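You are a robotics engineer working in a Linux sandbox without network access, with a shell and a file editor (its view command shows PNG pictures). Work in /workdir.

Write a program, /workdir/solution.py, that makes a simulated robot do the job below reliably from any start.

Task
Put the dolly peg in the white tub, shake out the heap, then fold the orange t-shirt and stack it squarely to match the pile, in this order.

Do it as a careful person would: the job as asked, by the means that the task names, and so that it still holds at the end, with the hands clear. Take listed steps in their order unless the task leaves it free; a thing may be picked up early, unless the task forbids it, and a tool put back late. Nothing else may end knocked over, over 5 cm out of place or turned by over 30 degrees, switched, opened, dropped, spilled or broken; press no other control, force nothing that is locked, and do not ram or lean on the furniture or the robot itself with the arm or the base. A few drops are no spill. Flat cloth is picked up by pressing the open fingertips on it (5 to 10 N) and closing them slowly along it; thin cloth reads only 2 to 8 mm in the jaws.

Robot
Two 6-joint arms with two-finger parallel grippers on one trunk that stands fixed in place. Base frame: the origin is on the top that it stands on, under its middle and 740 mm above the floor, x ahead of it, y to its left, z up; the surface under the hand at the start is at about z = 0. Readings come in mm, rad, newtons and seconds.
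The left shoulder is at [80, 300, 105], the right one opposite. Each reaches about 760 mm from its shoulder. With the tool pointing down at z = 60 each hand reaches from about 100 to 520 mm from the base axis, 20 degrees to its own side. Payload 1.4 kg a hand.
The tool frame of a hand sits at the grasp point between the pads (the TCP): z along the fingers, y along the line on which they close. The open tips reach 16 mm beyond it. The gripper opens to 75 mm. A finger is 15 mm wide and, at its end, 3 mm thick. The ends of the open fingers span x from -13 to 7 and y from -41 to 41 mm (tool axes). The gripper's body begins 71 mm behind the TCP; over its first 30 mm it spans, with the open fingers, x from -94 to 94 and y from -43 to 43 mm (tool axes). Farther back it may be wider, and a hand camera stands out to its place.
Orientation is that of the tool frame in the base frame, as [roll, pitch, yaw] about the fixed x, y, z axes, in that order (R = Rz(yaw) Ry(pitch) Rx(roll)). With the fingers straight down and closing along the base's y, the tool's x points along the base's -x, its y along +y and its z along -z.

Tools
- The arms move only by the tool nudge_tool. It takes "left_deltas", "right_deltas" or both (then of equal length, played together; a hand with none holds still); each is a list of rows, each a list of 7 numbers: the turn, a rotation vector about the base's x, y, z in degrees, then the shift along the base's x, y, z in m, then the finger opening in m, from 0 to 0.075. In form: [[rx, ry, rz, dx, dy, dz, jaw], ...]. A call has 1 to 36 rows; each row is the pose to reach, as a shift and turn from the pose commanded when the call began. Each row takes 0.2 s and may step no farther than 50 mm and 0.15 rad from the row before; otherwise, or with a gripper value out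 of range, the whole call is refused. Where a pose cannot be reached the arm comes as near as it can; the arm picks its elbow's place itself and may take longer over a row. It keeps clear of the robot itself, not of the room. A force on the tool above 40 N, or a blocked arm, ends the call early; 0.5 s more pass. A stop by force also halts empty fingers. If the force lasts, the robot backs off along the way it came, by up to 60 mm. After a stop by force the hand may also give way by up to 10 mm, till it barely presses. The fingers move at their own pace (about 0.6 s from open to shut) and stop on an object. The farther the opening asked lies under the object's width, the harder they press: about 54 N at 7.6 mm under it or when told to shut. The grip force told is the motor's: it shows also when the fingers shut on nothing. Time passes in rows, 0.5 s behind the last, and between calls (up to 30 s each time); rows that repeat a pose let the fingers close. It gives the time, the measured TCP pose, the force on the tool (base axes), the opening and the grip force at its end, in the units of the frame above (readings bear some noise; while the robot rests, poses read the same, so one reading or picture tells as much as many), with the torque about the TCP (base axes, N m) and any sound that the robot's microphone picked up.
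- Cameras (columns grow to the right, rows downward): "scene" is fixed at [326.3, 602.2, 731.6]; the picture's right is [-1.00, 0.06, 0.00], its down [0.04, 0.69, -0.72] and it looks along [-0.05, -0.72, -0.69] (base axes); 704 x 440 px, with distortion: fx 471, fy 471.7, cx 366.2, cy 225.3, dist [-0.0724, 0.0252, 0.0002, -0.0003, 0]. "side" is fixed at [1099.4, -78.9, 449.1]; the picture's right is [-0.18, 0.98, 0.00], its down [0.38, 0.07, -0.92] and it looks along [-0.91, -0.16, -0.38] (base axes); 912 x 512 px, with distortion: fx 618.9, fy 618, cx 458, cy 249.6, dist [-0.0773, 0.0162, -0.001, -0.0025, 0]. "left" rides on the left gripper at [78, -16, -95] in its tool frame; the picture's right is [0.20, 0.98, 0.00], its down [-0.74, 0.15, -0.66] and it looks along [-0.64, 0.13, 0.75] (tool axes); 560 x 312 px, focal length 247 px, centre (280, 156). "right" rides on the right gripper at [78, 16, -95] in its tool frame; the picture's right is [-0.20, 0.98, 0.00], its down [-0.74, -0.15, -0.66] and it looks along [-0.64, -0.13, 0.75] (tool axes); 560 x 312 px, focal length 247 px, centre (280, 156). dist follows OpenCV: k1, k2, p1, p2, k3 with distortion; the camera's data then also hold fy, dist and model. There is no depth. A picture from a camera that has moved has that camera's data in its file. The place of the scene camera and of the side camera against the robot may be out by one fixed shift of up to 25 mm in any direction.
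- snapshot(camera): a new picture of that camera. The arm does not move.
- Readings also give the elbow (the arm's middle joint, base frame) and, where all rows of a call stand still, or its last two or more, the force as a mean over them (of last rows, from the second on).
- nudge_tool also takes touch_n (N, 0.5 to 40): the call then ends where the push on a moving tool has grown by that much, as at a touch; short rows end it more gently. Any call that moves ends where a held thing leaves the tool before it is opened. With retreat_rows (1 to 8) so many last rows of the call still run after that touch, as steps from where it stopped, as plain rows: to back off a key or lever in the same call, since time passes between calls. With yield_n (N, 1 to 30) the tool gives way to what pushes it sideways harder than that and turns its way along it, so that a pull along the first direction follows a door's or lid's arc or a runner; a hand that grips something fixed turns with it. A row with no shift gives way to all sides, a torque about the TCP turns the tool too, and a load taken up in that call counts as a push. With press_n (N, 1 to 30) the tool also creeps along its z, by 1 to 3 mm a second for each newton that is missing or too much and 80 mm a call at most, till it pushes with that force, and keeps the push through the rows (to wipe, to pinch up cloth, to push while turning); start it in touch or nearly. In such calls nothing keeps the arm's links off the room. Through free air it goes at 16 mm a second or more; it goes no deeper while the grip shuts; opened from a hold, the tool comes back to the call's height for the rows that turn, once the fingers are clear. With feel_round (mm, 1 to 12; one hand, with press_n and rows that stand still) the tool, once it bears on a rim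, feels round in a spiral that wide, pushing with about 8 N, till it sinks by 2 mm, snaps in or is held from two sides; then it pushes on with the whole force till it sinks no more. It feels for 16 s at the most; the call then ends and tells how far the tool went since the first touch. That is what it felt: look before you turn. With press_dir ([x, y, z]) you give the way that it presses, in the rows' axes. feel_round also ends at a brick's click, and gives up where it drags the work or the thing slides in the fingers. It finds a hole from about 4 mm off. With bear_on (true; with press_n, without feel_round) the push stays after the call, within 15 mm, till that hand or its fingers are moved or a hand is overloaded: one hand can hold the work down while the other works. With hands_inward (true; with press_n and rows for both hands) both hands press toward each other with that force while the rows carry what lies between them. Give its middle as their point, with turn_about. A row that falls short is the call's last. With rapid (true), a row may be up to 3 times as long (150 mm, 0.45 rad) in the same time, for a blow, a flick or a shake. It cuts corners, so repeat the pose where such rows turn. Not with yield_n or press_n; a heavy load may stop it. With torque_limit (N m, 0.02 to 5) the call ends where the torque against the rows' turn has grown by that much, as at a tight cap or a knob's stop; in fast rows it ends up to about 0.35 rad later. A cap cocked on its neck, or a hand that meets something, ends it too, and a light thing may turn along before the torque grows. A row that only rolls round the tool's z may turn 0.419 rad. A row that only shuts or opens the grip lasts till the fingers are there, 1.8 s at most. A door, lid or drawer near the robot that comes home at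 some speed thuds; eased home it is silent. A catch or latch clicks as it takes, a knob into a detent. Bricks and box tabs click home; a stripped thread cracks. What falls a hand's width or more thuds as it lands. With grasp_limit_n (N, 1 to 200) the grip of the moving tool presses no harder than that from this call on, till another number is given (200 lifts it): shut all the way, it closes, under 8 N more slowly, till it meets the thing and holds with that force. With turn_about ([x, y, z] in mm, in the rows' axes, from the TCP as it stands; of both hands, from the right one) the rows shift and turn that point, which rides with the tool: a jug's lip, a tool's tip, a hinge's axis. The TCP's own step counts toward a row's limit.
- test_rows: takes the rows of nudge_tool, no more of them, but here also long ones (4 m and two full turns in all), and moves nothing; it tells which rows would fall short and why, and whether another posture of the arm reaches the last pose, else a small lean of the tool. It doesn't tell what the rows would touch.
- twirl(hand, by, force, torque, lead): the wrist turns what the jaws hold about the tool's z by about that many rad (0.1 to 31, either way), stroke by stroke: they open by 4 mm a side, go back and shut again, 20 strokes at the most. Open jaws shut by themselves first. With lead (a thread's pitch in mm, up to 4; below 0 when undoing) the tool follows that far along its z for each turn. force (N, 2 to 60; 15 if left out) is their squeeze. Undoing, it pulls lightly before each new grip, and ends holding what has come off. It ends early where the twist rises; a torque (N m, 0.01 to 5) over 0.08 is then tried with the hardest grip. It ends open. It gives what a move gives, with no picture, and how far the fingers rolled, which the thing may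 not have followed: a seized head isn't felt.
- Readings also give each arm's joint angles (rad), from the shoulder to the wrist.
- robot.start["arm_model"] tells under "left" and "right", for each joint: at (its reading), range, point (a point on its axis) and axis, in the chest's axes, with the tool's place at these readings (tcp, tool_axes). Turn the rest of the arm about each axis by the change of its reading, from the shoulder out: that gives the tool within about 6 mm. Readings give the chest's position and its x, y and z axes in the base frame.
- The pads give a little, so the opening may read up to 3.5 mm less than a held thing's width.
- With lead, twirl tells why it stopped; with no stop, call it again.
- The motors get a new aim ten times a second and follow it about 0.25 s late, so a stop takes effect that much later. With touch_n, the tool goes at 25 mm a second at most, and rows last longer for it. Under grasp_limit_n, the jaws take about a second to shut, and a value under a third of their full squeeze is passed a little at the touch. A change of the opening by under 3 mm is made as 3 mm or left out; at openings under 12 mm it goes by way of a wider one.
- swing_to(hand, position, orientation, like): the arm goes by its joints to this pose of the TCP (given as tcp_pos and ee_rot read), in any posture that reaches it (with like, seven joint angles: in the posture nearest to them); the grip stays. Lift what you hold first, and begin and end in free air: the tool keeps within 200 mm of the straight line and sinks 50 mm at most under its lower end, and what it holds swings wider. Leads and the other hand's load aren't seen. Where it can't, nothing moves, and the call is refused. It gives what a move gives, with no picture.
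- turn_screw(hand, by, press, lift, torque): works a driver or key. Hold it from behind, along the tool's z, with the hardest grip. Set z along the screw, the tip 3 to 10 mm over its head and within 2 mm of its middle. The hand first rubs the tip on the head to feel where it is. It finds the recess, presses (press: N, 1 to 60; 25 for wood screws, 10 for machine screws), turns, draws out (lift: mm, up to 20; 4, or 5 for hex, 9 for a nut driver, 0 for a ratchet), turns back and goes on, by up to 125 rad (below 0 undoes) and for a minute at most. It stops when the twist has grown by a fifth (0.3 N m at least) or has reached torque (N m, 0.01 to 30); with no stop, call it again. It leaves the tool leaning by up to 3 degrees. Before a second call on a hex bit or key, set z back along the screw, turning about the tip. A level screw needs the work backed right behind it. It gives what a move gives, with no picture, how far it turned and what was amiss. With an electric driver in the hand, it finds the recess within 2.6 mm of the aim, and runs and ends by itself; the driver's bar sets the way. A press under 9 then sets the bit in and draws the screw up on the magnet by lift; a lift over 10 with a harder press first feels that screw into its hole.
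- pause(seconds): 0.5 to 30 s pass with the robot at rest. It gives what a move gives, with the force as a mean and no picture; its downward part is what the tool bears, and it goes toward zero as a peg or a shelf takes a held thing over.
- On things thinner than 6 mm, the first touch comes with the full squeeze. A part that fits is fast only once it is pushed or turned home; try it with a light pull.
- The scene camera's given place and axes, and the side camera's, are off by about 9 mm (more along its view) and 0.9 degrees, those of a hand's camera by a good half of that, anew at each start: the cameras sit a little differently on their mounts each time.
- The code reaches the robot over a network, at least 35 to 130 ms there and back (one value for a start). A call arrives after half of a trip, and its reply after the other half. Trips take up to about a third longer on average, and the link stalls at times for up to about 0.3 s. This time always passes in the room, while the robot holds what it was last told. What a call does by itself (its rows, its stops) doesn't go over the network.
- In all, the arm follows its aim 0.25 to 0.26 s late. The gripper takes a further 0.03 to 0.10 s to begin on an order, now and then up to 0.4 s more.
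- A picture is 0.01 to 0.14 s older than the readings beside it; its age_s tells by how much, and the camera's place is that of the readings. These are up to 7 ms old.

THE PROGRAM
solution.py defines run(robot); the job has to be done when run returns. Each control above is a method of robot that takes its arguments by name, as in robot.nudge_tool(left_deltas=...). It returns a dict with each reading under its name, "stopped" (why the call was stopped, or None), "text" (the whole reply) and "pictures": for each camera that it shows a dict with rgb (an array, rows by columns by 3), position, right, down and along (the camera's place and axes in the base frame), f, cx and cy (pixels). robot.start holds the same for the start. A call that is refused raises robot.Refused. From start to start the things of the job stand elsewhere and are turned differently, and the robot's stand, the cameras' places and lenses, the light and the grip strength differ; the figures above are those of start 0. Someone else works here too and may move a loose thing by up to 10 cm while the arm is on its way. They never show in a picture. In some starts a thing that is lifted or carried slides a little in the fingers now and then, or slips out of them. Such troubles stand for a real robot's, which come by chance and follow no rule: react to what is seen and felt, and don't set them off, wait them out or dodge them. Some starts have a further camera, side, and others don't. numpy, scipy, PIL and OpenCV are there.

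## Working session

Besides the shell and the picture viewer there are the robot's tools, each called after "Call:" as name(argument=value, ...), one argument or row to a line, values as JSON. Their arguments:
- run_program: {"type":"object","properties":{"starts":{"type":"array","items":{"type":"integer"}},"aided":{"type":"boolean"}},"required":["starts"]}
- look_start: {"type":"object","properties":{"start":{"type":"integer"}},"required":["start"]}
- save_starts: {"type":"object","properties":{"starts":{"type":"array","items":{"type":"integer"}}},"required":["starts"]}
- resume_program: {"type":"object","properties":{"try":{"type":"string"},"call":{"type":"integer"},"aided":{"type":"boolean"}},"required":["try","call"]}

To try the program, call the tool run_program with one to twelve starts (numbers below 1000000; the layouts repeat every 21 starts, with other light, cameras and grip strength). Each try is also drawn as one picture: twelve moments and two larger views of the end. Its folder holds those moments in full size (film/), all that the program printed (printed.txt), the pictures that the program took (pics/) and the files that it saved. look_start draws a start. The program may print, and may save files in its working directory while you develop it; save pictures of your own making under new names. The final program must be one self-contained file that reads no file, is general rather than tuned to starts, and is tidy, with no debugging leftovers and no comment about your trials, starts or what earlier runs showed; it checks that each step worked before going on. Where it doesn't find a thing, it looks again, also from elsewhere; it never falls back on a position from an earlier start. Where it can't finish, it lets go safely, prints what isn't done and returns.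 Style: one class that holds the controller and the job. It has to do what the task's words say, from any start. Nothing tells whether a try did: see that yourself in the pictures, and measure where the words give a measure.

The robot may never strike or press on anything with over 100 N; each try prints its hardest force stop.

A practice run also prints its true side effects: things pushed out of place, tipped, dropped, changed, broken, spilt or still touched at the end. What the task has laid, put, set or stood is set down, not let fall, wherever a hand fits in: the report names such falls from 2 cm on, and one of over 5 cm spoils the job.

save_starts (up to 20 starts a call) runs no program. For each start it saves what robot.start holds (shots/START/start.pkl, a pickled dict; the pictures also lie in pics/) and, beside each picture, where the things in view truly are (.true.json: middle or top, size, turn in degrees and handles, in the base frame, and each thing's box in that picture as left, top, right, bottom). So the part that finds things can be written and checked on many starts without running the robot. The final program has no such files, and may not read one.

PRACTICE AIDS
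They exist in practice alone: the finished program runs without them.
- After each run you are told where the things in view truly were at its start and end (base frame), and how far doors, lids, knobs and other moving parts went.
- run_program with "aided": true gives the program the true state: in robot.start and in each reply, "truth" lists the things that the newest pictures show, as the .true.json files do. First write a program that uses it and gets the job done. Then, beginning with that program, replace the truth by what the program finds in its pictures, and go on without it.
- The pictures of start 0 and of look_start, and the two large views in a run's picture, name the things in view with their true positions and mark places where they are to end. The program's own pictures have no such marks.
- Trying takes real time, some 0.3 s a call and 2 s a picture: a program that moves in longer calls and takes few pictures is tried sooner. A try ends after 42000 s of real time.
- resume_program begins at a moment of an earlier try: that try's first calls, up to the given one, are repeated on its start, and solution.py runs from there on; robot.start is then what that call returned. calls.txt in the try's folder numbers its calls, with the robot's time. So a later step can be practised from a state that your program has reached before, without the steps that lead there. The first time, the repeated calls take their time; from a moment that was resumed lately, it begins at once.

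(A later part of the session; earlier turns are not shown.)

View /workdir/view/a.png

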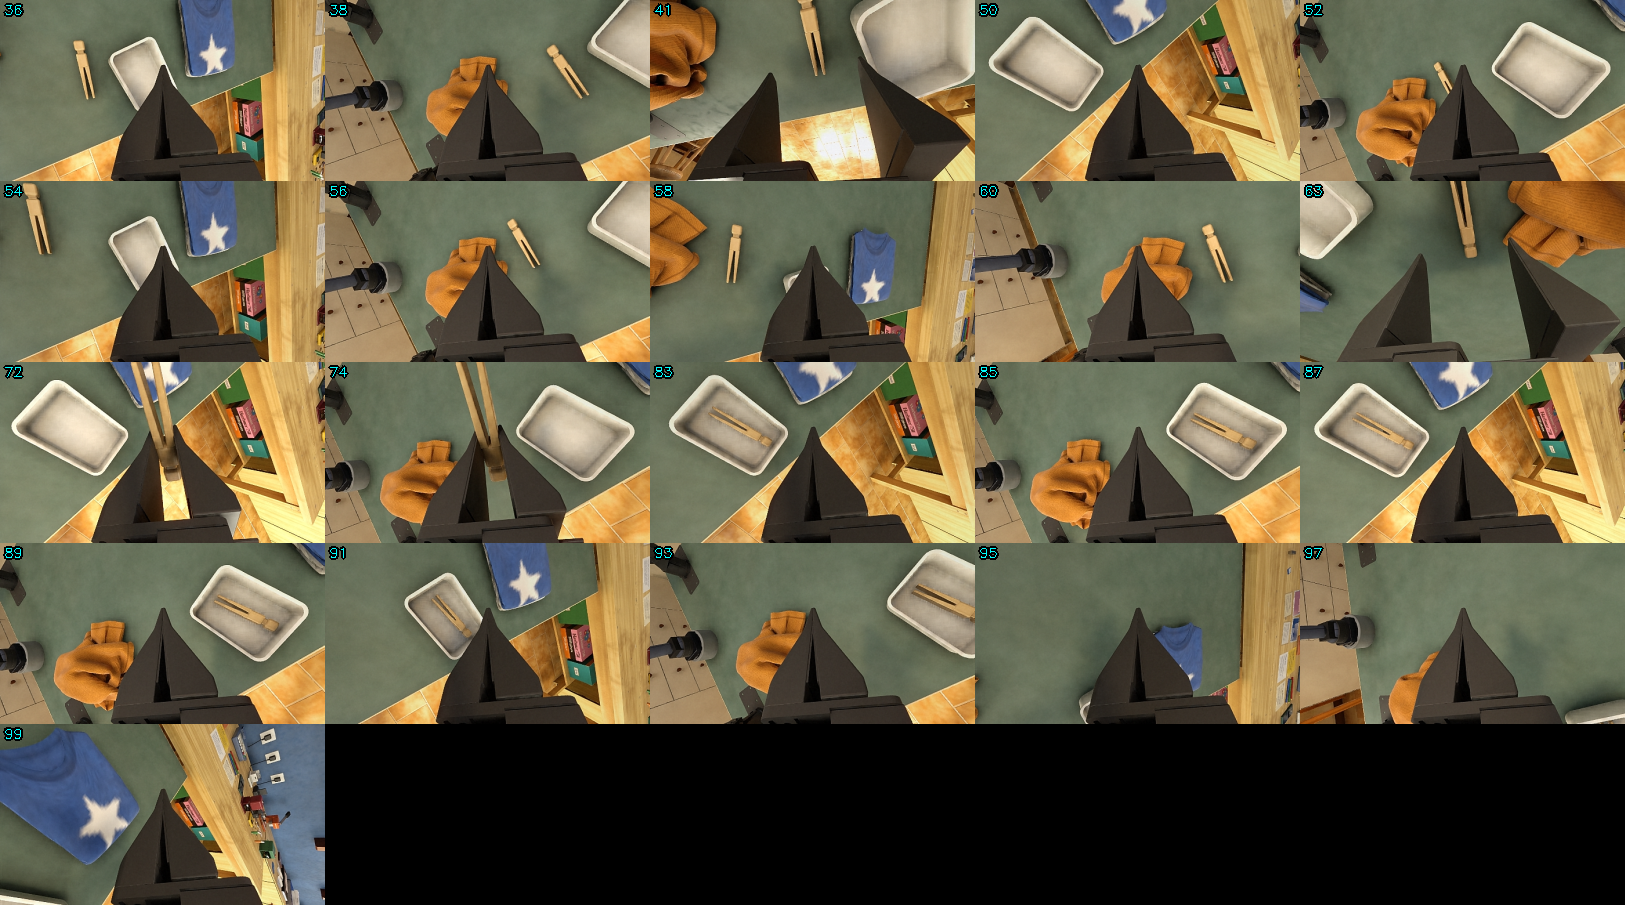

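```bash
cd /workdir && ls && wc -l src/*.py && cat src/40_peg.py
```

```text
backup
dev
pics
queue.txt
runs
shots
solution.py
src
start0
view
   99 src/00_head.py
  138 src/10_kin.py
  168 src/20_motion.py
  243 src/30_vision.py
  137 src/40_peg.py
  151 src/50_cloth.py
  188 src/60_unfold.py
   94 src/70_fold.py
  154 src/80_pile.py
  116 src/90_job.py
 1488 total

    # ---- The peg and the tub ----

    def find_peg(self, views):
        """Of the slim wooden things, the one that lies nearest under the camera."""
        pegs = [self.box(outline) for outline in self.outlines(self.chart(views, ['wood'], 9.0))]
        pegs = [peg for peg in pegs if 70 < peg['length'] < 150 and peg['width'] < 34]
        return min(pegs, key=lambda peg: np.linalg.norm(peg['centre'] - self.eye(views[0])[0][:2]), default=None)

    def find_tub(self, views):
        white = cv2.morphologyEx(np.nan_to_num(self.chart(views, ['white'], 24.0)), cv2.MORPH_OPEN, np.ones((3, 3)))
        for outline in self.outlines(white, 3000):
            tub = self.box(outline)
            if 120 < tub['length'] < 190 and 85 < tub['width'] < 145 and cv2.contourArea(cv2.convexHull(outline)) > 11000:
                self.blocks['tub'] = {**tub, 'height': TUB, 'filled': self.shows_peg(views, tub)}
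                return self.blocks['tub']
        return None

    def shows_peg(self, views, tub):
        """Whether the peg lies in the tub with its whole length; in bright light only its ends may have their colour."""
        wood = np.uint8(self.inside(self.border(tub), 8) & (self.chart(views, ['wood'], 13.0) > 0.5))
        cells = self.cells(cv2.morphologyEx(wood, cv2.MORPH_OPEN, np.ones((3, 3))))
        return len(cells) > 100 and self.box(np.float32(cells))['length'] > 90

    def look_down(self, spot):
        """Views of a spot from the right hand, with the fingers to either side of it."""
        self.withdraw()
        views = []
        for pixel in ((150, 125), (410, 125)):
            posture = {'right': self.overlook('right', spot, 330.0, pixel)}
            if not views or self.crowding(posture) == 0:
                self.travel(posture, {'right': 0.0}, hold=3)
                views.append(self.view('right'))
        return views

    def search(self, name, find, spot=None):
        """Looks for a thing where it was last seen, then over the table, and at last from right above it."""
        seen = []
        for spot in ([] if spot is None else [spot]) + LOOKOUTS:
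            views = self.look_down(spot)
            seen += views
            thing = find(views)
            guess = thing or find(seen)
            if guess and (not thing or np.linalg.norm(thing['centre'] - spot) > 45):
                views = self.look_down(guess['centre'])
                thing = find(views) or thing or find(views + seen)
            if thing:
                return thing
        raise RuntimeError(f'the {name} was not found')

    def across(self, thing, height):
        """The right hand's posture at a height over a long thing, to close across it."""
        outward = self.heading(thing['centre'] - [BASE_X, -BASE_Y])
        heading = thing['along'] + PI * (np.cos(thing['along'] - outward) > 0.25)
        return self.posture('right', np.append(thing['centre'], height), self.tool(heading))

    def take_peg(self, peg):
        """Closes the right hand on the peg; gives the tool's height at the grasp, or None."""
        self.move({'right': self.across(peg, 150.0)}, {'right': 75.0}, step=90)
        for _ in range(4):
            self.move({'right': self.across(peg, 100.0)}, hold=2)
            seen = self.find_peg([self.view('right')])
            if seen is None or np.linalg.norm(seen['centre'] - peg['centre']) > 120:
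                return None
            moved, peg = np.linalg.norm(seen['centre'] - peg['centre']), seen
            if moved < 12:
                break
        self.move({'right': self.across(peg, 70.0)}, {'right': 36.0}, rows=2, hold=1)
        self.settle(['right'])
        self.touch_down({'right': self.across(peg, TIP + 14)}, 22.0)
        self.move(self.shifted({'right': (self.place('right')[2] + 2 - self.aim('right')[0][2]) * UP}))
        self.send({'right': [self.command['right']] * 3}, {'right': [0.0] * 3}, grasp_limit_n=25)
        height = self.place('right')[2]
        self.rise(['right'], 110.0)
        return height if 8 < self.width('right') < 24 else None

    def put_peg_in_tub(self):
        tub, peg = self.search('tub', self.find_tub), None
        for _ in range(5):
            peg = self.search('peg', self.find_peg, None if peg is None else peg['centre'])
            if np.linalg.norm(peg['centre'] - tub['centre']) < 45:
                break
            height = self.take_peg(peg)
            if height is not None:
                tub = self.search('tub', self.find_tub, tub['centre'])
                self.move({'right': self.across(tub, 150.0)}, step=60)
                self.move({'right': self.across(tub, 95.0)})
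                self.settle(['right'])
                if self.width('right') > 8:
                    self.touch_down({'right': self.across(tub, height + 18)}, 18.0)
                    self.set_jaws({'right': 30.0})
                    peg = tub
            self.rise(['right'])
            self.send({'right': [self.command['right']]}, {'right': [0.0]}, grasp_limit_n=200)
            tub = self.search('tub', self.find_tub, tub['centre'])
            if tub['filled']:
                break
        else:
            raise RuntimeError('the peg did not get into the tub')
        self.homes['tub'] = tub

    def at_rim(self, tub, reach, height):
        """The right hand's posture with its fingertips at a height, astride the tub's left or far end."""
        end = (tub['along'] + PI / 4) % PI - PI / 4
        return self.posture('right', np.append(tub['centre'] + reach * self.unit(end), height), self.tool(end + PI / 2, 0.3),
                            ahead=TIP)

    def carry_tub(self, goal):
        """Lifts the tub by its rim and sets it down at the pose of a goal; grips higher where the peg gets into the jaws."""
        grip = RIM_GRIP
        for _ in range(6):
            tub = self.search('tub', self.find_tub, self.blocks['tub']['centre'])
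            if np.linalg.norm(tub['centre'] - goal['centre']) < 25 and abs(np.sin(tub['along'] - goal['along'])) < 0.3:
                return
            reach = tub['length'] / 2 - 4
            del self.blocks['tub']
            try:
                self.move({'right': [self.at_rim(tub, reach, z) for z in (140, 70)]}, {'right': 48.0}, step=90, hold=1)
                self.settle(['right'])
                self.move({'right': self.at_rim(tub, reach, grip)}, step=16, hold=1)
                self.send({'right': [self.command['right']] * 3}, {'right': [0.0] * 3}, grasp_limit_n=24)
                if self.width('right') > 7:
                    grip += 3
                elif self.width('right') > 0.4:
                    way = (tub, 35), (goal, 35), (goal, 15)
                    self.move({'right': [self.at_rim(pose, reach, grip + z) for pose, z in way]}, step=24)
                    self.move({'right': self.at_rim(goal, reach, grip - 3)}, step=8, hold=1)
                    tub = {**tub, 'centre': goal['centre'], 'along': goal['along']}
                else:
                    grip = RIM_GRIP - 4
            except Mishap:
                pass
            finally:
                self.blocks['tub'] = tub
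            self.send({'right': [self.command['right']] * 2}, {'right': [36.0] * 2}, grasp_limit_n=200)
            self.withdraw()
        raise RuntimeError('the tub could not be moved')
```

```bash
cd /workdir && cat src/00_head.py src/20_motion.py && cat dev/x143.py
```

```text
"""Peg into the tub, then shake out, fold and stack the t-shirt. Units are mm and rad."""
import re

import cv2
import numpy as np
from scipy.ndimage import map_coordinates
from scipy.optimize import least_squares
from scipy.spatial.transform import Rotation

PI = np.pi
UP = np.array([0.0, 0.0, 1.0])
HANDS = ('left', 'right')
SIDE = {'left': 1, 'right': -1}

# Arm geometry.
BASE_X, BASE_Y, SHOULDER_R, SHOULDER_Z = 60.0, 300.0, 20.0, 105.0
UPPER_ARM, FOREARM, BEND, WRIST, HAND, HAND_OFFSET = 264.0, 252.3, 0.2402, 74.4, 165.9, 44.0
LOW = np.array([-2.583, -1.535, 0.035, -1.535, 0.035, -2.059])
HIGH = np.array([3.019, 2.059, 3.054, 1.535, 3.106, 2.059])
FRICTION = np.radians([0.35, 0.85, 1.0, 1.5, 0.95, 0.8])
STIFFNESS = np.array([80, 80, 80, 10, 10, 10]) * 1000.0
TIP, CLEAR = 16.0, 40.0
BODY = np.array([[94, y, z] for y in (-30, 30) for z in (-107, -83)]
                + [[x, y, -71] for x in (-94, 20) for y in (-43, 43)]
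                + [[-94, y, -240] for y in (-35, 35)], float)
# Balls (x, y, z, radius) that fill the gripper, the wrist, the forearm and the upper arm, each in its own axes.
BALLS = [np.array(part, float) for part in (
    [[-4, 0, -7, 18], [-30, 0, -48, 24], [-44, 32, -84, 18], [-44, -36, -84, 18], [-88, 0, -82, 24],
     [-44, 0, -132, 28], [117, -24, -110, 19], [60, -14, -126, 10], [15, -10, -145, 10]],
    [[0, 0, 0, 30], [-45, 0, 0, 28], [-87, 0, -5, 32], [0, 0, -72, 40]],
    [[0, 0, -67, 34], [0, 0, -130, 37], [0, 0, -185, 38], [10, 0, -250, 58]],
    [[0, 0, 170, 45], [0, 0, 90, 45], [0, 0, 0, 55]])]
RADII = np.concatenate(BALLS)[:, 3]
# The same with the room that the hand and the wrist need from their own upper arm.
PADDED = RADII[:13] + np.where(np.arange(13) == 6, 2, 32)
MAST = np.array([[-5.0, 0, 35, 60], [-20, 0, 130, 45], [BASE_X, BASE_Y, 40, 55], [BASE_X, -BASE_Y, 40, 55]])

# Hand cameras.
FOCAL, CENTRE = 247.0, np.array([280.0, 156.0])
APEX = np.array([6.0, 0.0, TIP])
MAT = np.array([112.0, 131.0, 113.0])

# Postures from which a hand's camera overlooks the table; both arms share those for calibration.
SURVEY = [{'left': [-0.39, -0.36, 1.64, 1.32, 0.69, 1.92], 'right': [0.08, -0.07, 1.52, 1.4, 0.57, 1.9]},
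          {'left': [-0.16, -0.04, 1.35, 1.37, 1.04, 1.36], 'right': [-0.13, -0.2, 1.51, 1.38, 1.03, 1.35]},
          {'left': [0.41, -0.04, 1.67, 1.36, 0.98, 1.23], 'right': [0.41, 0.37, 1.25, 0.95, 1.08, 1.4]}]
LOOKOUTS = [(x, y) for x in (500, 700, 300) for y in (-260, -60)]
PARK = [-0.4, -0.5, 1.4, 1.45, 1.57, 0.0]
CALIBRATION = [[0.29, 0.10, 1.45, 1.40, 1.71, -0.67], [0.89, -0.49, 2.14, 1.16, 2.60, -1.70],
               [0.51, 0.55, 0.90, 1.24, 2.34, -1.84], [0.27, -0.15, 1.72, 1.32, 1.22, 0.49],
               [-0.17, -0.26, 1.86, 1.39, 1.25, 1.66], [-0.41, -0.31, 2.01, 1.28, 0.51, 1.82]]

# The table top: roughly its right, left and near edges, and the grid of its map.
TABLE = np.array([-415.0, 398.0, -55.0])
CELL, ORIGIN, GRID = 2.0, np.array([0.0, -420.0]), (420, 500)
# The line (y) along which the shirt is laid out, and the places toward which either hand draws a heap apart.
MIDDLE = 45.0
DRAW_TO = {'left': np.array([480.0, 160.0]), 'right': np.array([390.0, -130.0])}
# The time (s) after which the shirt is not taken up for flattening any more.
PATIENCE = 2600.0
# The folded shirt: how far below the middle of its star it is halved, and the width of its top panel.
BELOW_STAR, PANEL = 47.0, 180.0
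# The force (N) with which the fingertips are pressed on cloth, beyond the joints' friction.
PINCH = 5.0
# The pile: its height, what the shirt adds, how its weight spreads, how far off it can be pressed, and with what force (N).
PILE, PACKET, GYRATION, REACH, PRESS = 42.0, 24.0, 105.0, 712.0, 11.0
# How far the pile is drawn in one stroke.
STROKE = 110.0
# A push on the pile: its length, how far before the pile it begins, its tightest curve, and how the pile resists turning.
SHOVE, STANDOFF, CURVE, SHOVE_GYRATION = 100.0, 58.0, 200.0, 82.0
# How high over the table the pushing fingertips keep; the load bends those of the right hand down.
SKIM = {'left': 7.5, 'right': 10.5}
# The most blue (mm^2) that shows beside a shirt that covers the pile.
UNCOVERED = 2500.0
# The tub's height, that of the fingertips at its rim, and where it and the pile stand while the shirt is stacked.
TUB, RIM_GRIP = 45.0, 31.0
TUB_ASIDE = {'centre': np.array([225.0, -348.0]), 'along': 0.0}
PILE_NEAR = {'centre': np.array([425.0, -178.0]), 'along': PI / 2}


class Mishap(RuntimeError):
    """A step went wrong in a way that a new look and a new try may mend."""


class Job:
    """The controller of the two arms and the job that they do."""

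    def __init__(self, robot):
        self.robot, self.state = robot, robot.start
        self.error = {h: np.zeros(12) for h in HANDS}
        self.table = np.append(TABLE, 0.0)
        self.command = {h: self.reading(h) for h in HANDS}
        self.goal = {h: self.reading(h) for h in HANDS}
        self.lead = {h: np.zeros(6) for h in HANDS}
        self.jaw = {h: 75.0 for h in HANDS}
        self.adrift = set()
        self.fingers, self.balance = {}, {h: np.ones(3) for h in HANDS}
        self.blocks, self.homes = {}, {}
        self.depth, self.drawn, self.bulge = 0.0, None, 0

    # ---- Motion ----

    def reading(self, hand):
        return np.delete(np.array(self.state[hand + '_joint angles'], float), 2)

    def joints(self, hand):
        return self.reading(hand) + self.error[hand][:6]

    def place(self, hand):
        """Where the tool is."""
        return self.forward(hand, self.joints(hand))[0]

    def tips(self, hand):
        """Where the fingertips are."""
        point, axes = self.forward(hand, self.joints(hand))
        return point + TIP * axes[:, 2]

    def aim(self, hand):
        """The pose that the tool was last sent to."""
        return self.forward(hand, self.goal[hand])

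    def width(self, hand):
        return self.state[hand + '_grip_width']

    def send(self, commands, jaws, **options):
        """Plays rows of joint commands and openings; goes on after a row that falls only a little short."""
        rows, rapid = {}, False
        for hand, q in commands.items():
            points, axes = self.forward(hand, np.vstack([self.command[hand], q]))
            turns = Rotation.from_matrix(axes @ axes[0].T)
            steps = np.linalg.norm(np.diff(points, axis=0), axis=1)
            rapid |= bool(steps.max() > 49.5 or (turns[1:] * turns[:-1].inv()).magnitude().max() > 0.148)
            rows[hand + '_deltas'] = np.c_[turns[1:].as_rotvec(degrees=True), (points[1:] - points[0]) / 1000,
                                           np.asarray(jaws[hand]) / 1000].round(7).tolist()
        self.state = self.robot.nudge_tool(**rows, **options, rapid=rapid)
        text, count = self.state['text'], len(q)
        ended = re.search(r'(?:stopped in|as the arm can:) row (\d+)', text)
        played = min(int(ended[1]), count) if ended else count
        for hand, q in commands.items():
            self.command[hand], self.jaw[hand] = q[played - 1], jaws[hand][played - 1]
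        if not ended and not self.state['stopped']:
            return
        self.adrift.update(commands)
        short = np.array(re.findall(r'short by ([\d.]+) mm and ([\d.]+) rad', text), float)
        if self.state['stopped'] or not len(short) or (short > [12, 0.15]).any():
            for hand in HANDS if self.state['stopped'] else commands:
                if self.state['stopped']:
                    self.command[hand] = self.reading(hand)
                self.goal[hand], self.lead[hand] = self.command[hand] + self.error[hand][:6], np.zeros(6)
            raise Mishap('a move was cut short')
        if played < count:
            self.send({h: q[played:] for h, q in commands.items()}, {h: j[played:] for h, j in jaws.items()}, **options)

    def move(self, ways, jaws=None, step=30.0, hold=0, rows=1):
        """Leads the hands together through their postures, commanding ahead of the joints' friction."""
        paths = {h: [self.goal[h]] for h in ways}
        for leg in zip(*(np.reshape(way, (-1, 6)) for way in ways.values())):
            count = rows
            for hand, q in zip(ways, leg):
                points, axes = self.forward(hand, np.linspace(paths[hand][-1], q, 9))
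                turn = Rotation.from_matrix(axes[1:] @ axes[:-1].transpose(0, 2, 1)).magnitude().max()
                shift = np.linalg.norm(np.diff(points, axis=0), axis=1).max()
                count = max(count, int(np.ceil(8 * shift / step)), int(np.ceil(8 * turn / min(0.1 + step / 400, 0.33))))
            for hand, q in zip(ways, leg):
                paths[hand] += list(np.linspace(paths[hand][-1], q, count + 1)[1:])
        commands, openings = {}, {}
        for hand, path in paths.items():
            jaw = (jaws or {}).get(hand, self.jaw[hand])
            openings[hand] = [*np.linspace(self.jaw[hand], jaw, len(path))[1:], *[jaw] * hold]
            commands[hand] = []
            for q in path[1:] + path[-1:] * hold:
                self.lead[hand] = np.clip(self.lead[hand] + 3 * (q - self.goal[hand]), -FRICTION, FRICTION)
                self.goal[hand] = q
                commands[hand].append(self.joint_command(hand))
        for first in range(0, len(commands[hand]), 36):
            part = slice(first, first + 36)
            self.send({h: commands[h][part] for h in ways}, {h: openings[h][part] for h in ways})

    def joint_command(self, hand):
        q = self.goal[hand] - self.error[hand][:6] + self.lead[hand]
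        return np.clip(q, LOW + [0, 0, BEND + 0.05, 0, 0, 0] + 0.01, HIGH - 0.01)

    def settle(self, hands, within=3.0):
        """Takes out what friction has left of the way to the goal."""
        hands = [h for h in hands if np.linalg.norm(self.place(h) - self.aim(h)[0]) > within]
        for hand in hands:
            miss, pull = self.goal[hand] - self.joints(hand), self.command[hand] - self.reading(hand)
            ahead = np.sign(miss) * np.clip(pull * np.sign(miss), FRICTION, 2 * FRICTION)
            self.lead[hand] = np.where(abs(miss) < 0.003, pull - miss, ahead)
        if hands:
            self.send({h: [self.joint_command(h)] for h in hands}, {h: [self.jaw[h]] for h in hands})

    def shifted(self, shifts, postures=None):
        """Postures (the last goals, unless others are given) with the tools moved by shifts."""
        postures, points, axes, moved = postures or self.goal, {}, {}, {}
        for hand, shift in shifts.items():
            point, axes[hand] = self.forward(hand, postures[hand])
            points[hand] = point + shift
            moved[hand], margin = self.inverse(hand, points[hand], axes[hand])
            if margin < 0.05:
                del moved[hand]
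        if len(moved) == len(shifts) and (self.crowding(moved) < 8 or max(s[2] for s in shifts.values()) < 0):
            return moved
        return self.postures(points, axes, near=postures)

    def touch_down(self, postures, depth):
        """Goes to postures and from there gently down by a depth."""
        ways = {}
        for hand, q in postures.items():
            point, axes = self.forward(hand, q)
            ways[hand] = [q, *self.inverse(hand, point - np.outer([0.4, 0.7, 1], depth * UP), axes)[0]]
        self.move(ways, step=22, hold=1)

    def load(self, hand, q, force):
        """How far the joints' command must lie beyond a posture for the tool to push with a force."""
        point, axes = self.forward(hand, q + np.r_[np.zeros((1, 6)), 1e-3 * np.eye(6)])
        tips = point + TIP * axes[..., 2]
        return (tips[1:] - tips[0]) / 1e-3 @ force / STIFFNESS

    def set_jaws(self, jaws):
        self.send({h: [self.command[h]] for h in jaws}, {h: [jaw] for h, jaw in jaws.items()})

    def rise(self, hands, height=170.0):
        """Lifts hands straight up to a height."""
        low = {h: (height - self.aim(h)[0][2]) * UP for h in hands if self.aim(h)[0][2] < height - 5}
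        if low:
            self.move(self.shifted(low), step=60)

    def withdraw(self):
        """Lifts both hands clear of the work."""
        for _ in range(3):
            try:
                self.rise(HANDS)
                break
            except Mishap:
                pass
        for hand in list(self.adrift):
            self.regain(hand)

    def route(self, postures):
        """Ways to postures that keep the arms apart: direct, else one after the other, else with one parked meanwhile."""
        def room(ways):
            paths = {h: np.linspace([self.goal[h], *way[:-1]], way, 14)[1:] for h, way in ways.items()}
            return min(self.room(paths).min(), CLEAR / 2)

        routes = [[postures]] + [[{h: postures[h]}, postures] for h in postures]
        routes += [[{h: PARK}, {**postures, h: PARK}, postures] for h in postures]
        return max(({h: [leg.get(h, self.goal[h]) for leg in legs] for h in postures} for legs in routes), key=room)

    def travel(self, postures, jaws=None, hold=0):
        """Moves through free air, and takes the way up again where it is cut short."""
        for step in (90, 45, 30):
            try:
                return self.move(self.route(postures), jaws, step=step, hold=hold)
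            except Mishap:
                self.withdraw()
        raise RuntimeError('an arm is stuck')

    def regain(self, hand):
        """Sets the command anew after a move that was cut short, since rows count from the command."""
        point, axes = self.forward(hand, self.command[hand])
        try:
            self.state = self.robot.swing_to(hand=hand, position=point.tolist(),
                                             orientation=Rotation.from_matrix(axes).as_euler('xyz').tolist())
            self.adrift.discard(hand)
        except self.robot.Refused:
            pass
import sys,traceback; sys.path.insert(0,'/workdir/dev')
import base
from base import *
def adopt(j,run,call):
    j.__dict__.update({k:v for k,v in P(f'/workdir/runs/{run}/cal.pkl').items() if k in ('error','table','fingers','balance')})
    for h in HANDS: j.jaw[h]=0.0; j.goal[h]=j.command[h]+j.error[h][:6]; j.regain(h)
    out=P(f'/workdir/runs/{run}/piles.pkl'); j.blocks['pile']=[p for c,p,f in out if c<=call][-1]
    j.blocks['tub']={**TUB_ASIDE,'length':150,'width':110,'height':TUB}
class D(Dev):
    def send(s,commands,jaws,**o):
        try: Dev.send(s,commands,jaws,**o)
        finally:
            if 'right' in commands and s.tips('right')[2]<100:
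                s.snap('scene'); T={t['name']:t for t in s.truth or []}; s.snap('right'); T.update({t['name']:t for t in s.truth or []})
                s.log('   TIPS',I(s.tips('right')),'axes z',s.forward('right',s.joints('right'))[1][:,2],'y',s.forward('right',s.joints('right'))[1][:,1],'grip',s.state['right_gripper_force'],*[f"{n} {I(t['centre'])} {t.get('yaw',0):.0f}" for n,t in T.items() if n in('white tub','dolly peg')])
    def at_rim(s,tub,reach,h):
        if h==140: s.log('SEEN',I(tub['centre']),round(np.degrees(tub['along'])),I([tub['length'],tub['width']]))
        return Job.at_rim(s,tub,reach,h)
def run(robot):
    j=D(robot); adopt(j,'062_start143',399)
    home={'centre':V(536,-270),'along':PI/2}
    for k,goal in enumerate((home,TUB_ASIDE,home,TUB_ASIDE,home)):
        if k==3: base.RIM_GRIP=26.0
        j.log('CARRY',k,base.RIM_GRIP); j.carry_tub(goal); j.log('DONE',j.blocks['tub'])
```

```bash
cd /workdir && cat src/90_job.py src/80_pile.py && ls runs | tail -20
```

```text
    # ---- The job ----

    def fold(self):
        """Flattens the shirt and halves it, until that has worked; after a miss, it grasps a little deeper."""
        for depth in (0.0, 6.0, 10.0, 0.0):
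            shirt, self.depth = self.flatten(), depth
            try:
                self.halve(shirt)
                if self.lies_halved(self.look_at_shirt()[1]):
                    return
            except Mishap:
                self.put_down()
        raise RuntimeError('the shirt could not be halved')

    def lies_neatly(self, pile):
        """Whether the shirt lies square on the pile, edge over edge and with its star in the middle."""
        axes = np.array([self.unit(pile['along']), self.unit(pile['along'] + PI / 2)])
        half, height = np.array([pile['length'], pile['width']]) / 2, PILE + PACKET + 4
        self.withdraw()
        self.travel({'left': PARK})
        views = self.look_down(pile['centre']) + self.look_down(pile['centre'] - 0.7 * half @ axes)
        for outline in self.outlines(self.chart(views, ['orange'], height), 20000)[:1]:
            hull = cv2.convexHull(outline)[:, 0]
            star = self.cells(self.inside(hull, 10) & (self.chart(views, ['white', 'pale'], height) > 0.5))
            hull, star = (np.float32((points - pile['centre']) @ axes.T) for points in (hull, star))
            beyond = np.array([hull.max(0), -hull.min(0)]) - half
            return (-22 < beyond.min() and beyond.max() < 19 and cv2.contourArea(hull) > 0.87 * np.ptp(hull, axis=0).prod()
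                    and len(star) > 300 and abs(star[:, 1].mean() - (hull[:, 1].max() + hull[:, 1].min()) / 2) < 22)
        return False

    def stack(self, pile):
        """Lets the halved shirt down on the pile; tells whether it then lies squarely."""
        for depth in (0.0, 6.0, 10.0):
            outline, self.depth = self.look_at_shirt()[1], depth
            if not self.lies_halved(outline, 10.0):
                break
            try:
                self.lay_on(outline, pile)
                return self.lies_neatly(pile)
            except Mishap:
                self.put_down()
        return False

    def unstack(self, pile):
        """Lifts whatever part of the shirt lies on the pile, and lays the shirt out beside it."""
        top = self.inside(self.border(pile), 6)
        for _ in range(4):
            self.travel({'left': PARK})
            covered = top & (self.chart(self.look_down(pile['centre']), ['orange'], PILE + 8) > 0.5)
            depth = cv2.distanceTransform(np.uint8(covered), cv2.DIST_L2, 3) * CELL
            if depth.max() < 8:
                return
            try:
                self.lay_across('right', self.cells(depth == depth.max())[0], PILE + 8)
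            except Mishap:
                self.put_down()
        raise RuntimeError('the shirt could not be taken off the pile')

    def fold_and_stack(self):
        """Folds the shirt onto the pile, which is brought near past the tub; begins anew where it does not lie squarely."""
        self.homes['pile'] = self.look_at_pile(self.search('pile', self.find_pile))
        for spare in (2, 1, 0):
            self.fold()
            self.travel({'left': PARK})
            self.carry_tub(TUB_ASIDE)
            pile = self.fetch_pile(PILE_NEAR)
            if self.stack(pile):
                return
            if spare:
                self.unstack(pile)
                self.return_pile()
        raise RuntimeError('the shirt does not lie squarely on the pile')

    def put_back(self):
        """Brings the pile and then the tub back to their places."""
        if 'pile' in self.homes:
            self.return_pile()
            self.carry_tub(self.homes['tub'])
            pile, home = self.blocks['pile'], self.homes['pile']
            if np.linalg.norm(pile['centre'] - home['centre']) > 50 or abs(self.wrap(pile['along'] - home['along'])) > PI / 6:
                raise RuntimeError('the pile has come to stand beside its place')
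        self.travel(dict.fromkeys(HANDS, PARK))

    def run(self):
        """Does the job; where a step cannot be finished, lets go, tidies up and tells what is not done."""
        steps = [('calibrate the arms', self.calibrate), ('put the peg in the tub', self.put_peg_in_tub),
                 ('shake out, fold and stack the shirt', self.fold_and_stack)]
        while steps and self.attempt(steps[0][1]):
            del steps[0]
        undone = [name for name, _ in steps]
        if not self.attempt(self.put_back):
            undone.append('put the pile and the tub back in their places')
        if 'tub' in self.homes and not self.blocks['tub']['filled']:
            undone.append('put the peg in the tub: it is no longer seen to lie in it')
        if not steps and self.blocks['pile']['uncovered'] > UNCOVERED:
            undone.append('stack the shirt squarely: it has shifted on the pile')
        if undone:
            print('Not done:', '; '.join(undone))

    def attempt(self, step):
        try:
            step()
            return True
        except Exception as error:
            print('Stopped:', error)
        try:
            self.put_down()
            self.withdraw()
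        except (RuntimeError, self.robot.Refused):
            pass
        return False


def run(robot):
    Job(robot).run()

    # ---- The pile ----

    def find_pile(self, views, collar=None):
        """The pile, bare or with the shirt on it; its collar heads near to a given way, else away from its star."""
        blue = self.chart(views, ['blue'], PILE) > 0.5
        for colours, height in ((['blue'], PILE), (['blue', 'orange'], PILE + PACKET)):
            for outline in self.outlines(self.chart(views, colours, height - 8), 15000):
                hull = cv2.convexHull(outline)
                pile = {**self.box(outline), 'height': height, 'uncovered': CELL ** 2 * (blue & self.inside(hull, 0)).sum()}
                if 200 < pile['length'] < 320 and 165 < pile['width'] < 270:
                    if collar is None:
                        star = self.inside(hull, 14) & (self.chart(views, ['white'], PILE) > 0.5)
                        if star.sum() < 50 or height > PILE:
                            continue
                        collar = self.heading(pile['centre'] - self.cells(star).mean(0))
                    return {**pile, 'along': collar + self.wrap(4 * (pile['along'] - collar)) / 4}
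        return None

    def look_at_pile(self, pile):
        """Finds the pile anew, allowing for how the shirt on it shifts its outline."""
        self.blocks['pile'] = pile
        self.withdraw()
        self.travel({'left': PARK})
        pile = self.search('pile', lambda views: self.find_pile(views, pile['along']), pile['centre'])
        bulge = self.bulge * np.exp(1j * pile['along'])
        self.blocks['pile'] = {**pile, 'centre': pile['centre'] - [bulge.real, bulge.imag]}
        return self.blocks['pile']

    def plan_drag(self, pile, goal):
        """The way of a fingertip on the pile's top that draws it toward a goal, following like a trailer.

        Points in the plane are complex numbers here.
        """
        step = complex(*(goal['centre'] - pile['centre']))
        step *= min(1, STROKE / abs(step)) / 4
        a, b = np.mgrid[-1:1:21j, -1:1:21j].reshape(2, -1)
        grip = a * (pile['length'] / 2 - 48) + 1j * b * (pile['width'] / 2 - 38)
        turn, way = np.full(len(grip), pile['along']), []
        for count in range(5):
            arm = grip * np.exp(1j * turn)
            way.append(complex(*pile['centre']) + count * step + arm)
            turn = turn + (count < 4) * (arm.conj() * step).imag / GYRATION ** 2
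        over = abs(way[0] - complex(BASE_X, -BASE_Y)) - REACH
        cost = (90 * abs(self.wrap(turn - goal['along'])) + 3 * np.maximum(abs(a), abs(b)) ** 4 + 0.02 * abs(grip)
                + 5 * np.maximum(over, 0) + 0.3 * np.maximum(over + 60, 0))
        way = np.array(way)[:, cost.argmin()]
        return np.c_[way.real, way.imag]

    def drag(self, pile, goal):
        """Draws the pile one stroke toward a goal, with the shut fingers pressed on its top; gives how far they went."""
        way, height = self.plan_drag(pile, goal), pile['height'] - 4
        axes = self.euler('ZYZ', self.heading(way[0] - [BASE_X, -BASE_Y]), PI / 2 + 1.1, 1.9)

        def at(point, above=0.0):
            return self.posture('right', np.append(point, height + above), axes, ahead=TIP, floor=20.0)

        on, force = [at(point) for point in way], PRESS * np.append(0.5 * self.unit(self.heading(way[-1] - way[0])), -1)
        self.move({'right': [at(way[0], 110), at(way[0], 40)]}, {'right': 0.0}, step=90, hold=1)
        self.move({'right': [at(way[0], 12), on[0], on[0] + self.load('right', on[0], -PRESS * UP)]}, step=16, hold=1)
        if abs(self.tips('right')[2] - height) > 20:
            raise Mishap('the fingers have come down on something else')
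        self.move({'right': [q + self.load('right', q, force) for q in on]}, step=14, hold=1)
        self.move({'right': [on[-1], at(way[-1], 25)]})
        return way[-1] - way[0]

    def plan_shove(self, pile, goal):
        """The way of a fingertip on the pile's near side that steers it toward a goal, and that side's inward heading."""
        rest, half = goal['centre'] - pile['centre'], goal['width'] / 2 - 8
        count = int(np.linalg.norm(rest) / SHOVE) + 1

        def misses(x):
            length, twists = x[0], x[0] * x[1:] / CURVE
            headings = pile['along'] - PI / 2 + twists.cumsum() - twists / 2
            return np.r_[length * self.unit(headings).sum(1) - rest,
                         55 * self.wrap(pile['along'] + twists.sum() - goal['along']), 5 * x[1:]]

        bounds = np.r_[8, -np.ones(count)], np.r_[1.1 * SHOVE, np.ones(count)]
        length, steer = least_squares(misses, np.mean(bounds, 0), bounds=bounds).x[:2]
        twist, aside = length * steer / CURVE, -SHOVE_GYRATION ** 2 * steer / CURVE
        inward = pile['along'] + twist / 2 - PI / 2
        gone = np.r_[-STANDOFF, -40, -24, np.linspace(0, length, 2 + int(length / 30))]
        part = np.maximum(gone, 0) / length
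        turn = pile['along'] + part * twist
        way = np.outer(length * self.unit(inward), part) + aside * self.unit(turn)
        return pile['centre'] + (way + (half - np.minimum(gone, 0)) * self.unit(turn + PI / 2)).T, inward

    def shove(self, pile, goal):
        """Pushes the lowest shirt one stroke toward a goal, in short moves that each make up for what the last has missed.

        The fingertips first feel for the table, then keep just off it, and always back out from under the upper shirts.
        The left hand pushes as far as it reaches, since the right one would wedge on the table so near to its shoulder;
        its fingers come aslant and so touch to the left of their tips. Gives how far they went.
        """
        way, inward = self.plan_shove(pile, goal)
        hand = HANDS[int(np.linalg.norm(way[-1] - [BASE_X, BASE_Y]) > 690)]
        slant = -0.3 * (hand == 'left')
        way = way + 37 * slant * self.unit(inward + PI / 2)
        axes, miss = self.euler('ZYZ', inward + slant, PI / 2 + 0.7, 1.63 * SIDE[hand]), np.zeros(3)

        def at(point):
            return self.posture(hand, point, axes, ahead=TIP, floor=16.0)

        if hand == 'left':
            self.travel({'right': PARK})
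        self.travel({hand: at(np.append(way[0], 160))}, {hand: 0.0})
        self.move({hand: [at(np.append(way[0], z)) for z in (90, 35)]}, hold=1)
        q = at(np.append(way[0], 9))
        self.move({hand: [q, q + self.load(hand, q, -7 * UP)]}, step=12, hold=1)
        table = self.tips(hand)[2]
        if table > 16:
            raise Mishap('the fingers have come down on something else')
        self.move({hand: at(np.append(way[0] - 6 * self.unit(inward), table + 15))}, hold=1)
        try:
            for point in np.c_[way[1:], np.full(len(way) - 1, table + SKIM[hand])]:
                self.move({hand: at(point + miss)}, step=12)
                miss = np.clip(miss + (point - self.tips(hand)) * [0.8, 0.8, 0.6], -15, 15)
        finally:
            self.move({hand: at(np.append(self.tips(hand)[:2] - 32 * self.unit(inward), table + 22))})
        return way[-1] - way[3]

    def stroke(self, move, goal):
        """Makes one stroke on the pile, and looks where it has got to."""
        pile = self.blocks.pop('pile')
        try:
            pile = {**pile, 'centre': pile['centre'] + move(pile, goal)}
        except Mishap:
            pass
        finally:
            self.blocks['pile'] = pile
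        self.look_at_pile(pile)

    def fetch_pile(self, goal):
        """Draws the pile to where both hands reach over it."""
        self.look_at_pile(self.blocks['pile'])
        for _ in range(9):
            if np.linalg.norm(goal['centre'] - self.blocks['pile']['centre']) < 24:
                return self.blocks['pile']
            self.stroke(self.drag, goal)
        raise RuntimeError('the pile could not be brought within reach')

    def return_pile(self):
        """Pushes the pile back to its place."""
        home, bare = self.homes['pile'], self.blocks['pile']
        bulge = complex(*(self.look_at_pile(bare)['centre'] - bare['centre'])) * np.exp(-1j * bare['along'])
        if abs(bulge) < 30:
            self.bulge, self.blocks['pile']['centre'] = bulge, bare['centre']
        for count in range(13):
            pile = self.blocks['pile']
            if (home['centre'] - pile['centre']) @ self.unit(pile['along'] - PI / 2) < max(14, 4 * count - 8):
                self.bulge = 0
                return
            self.stroke(self.shove, home)
        raise RuntimeError('the pile could not be pushed back')
060_start119
060_start120
060_start125
060_start126
060_start129
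061_start129
062_start127
062_start128
062_start130
062_start131
062_start132
062_start142
062_start143
062_start144
062_start145
062_start146
062_start147
062_start150
063_start143
064_start143
```

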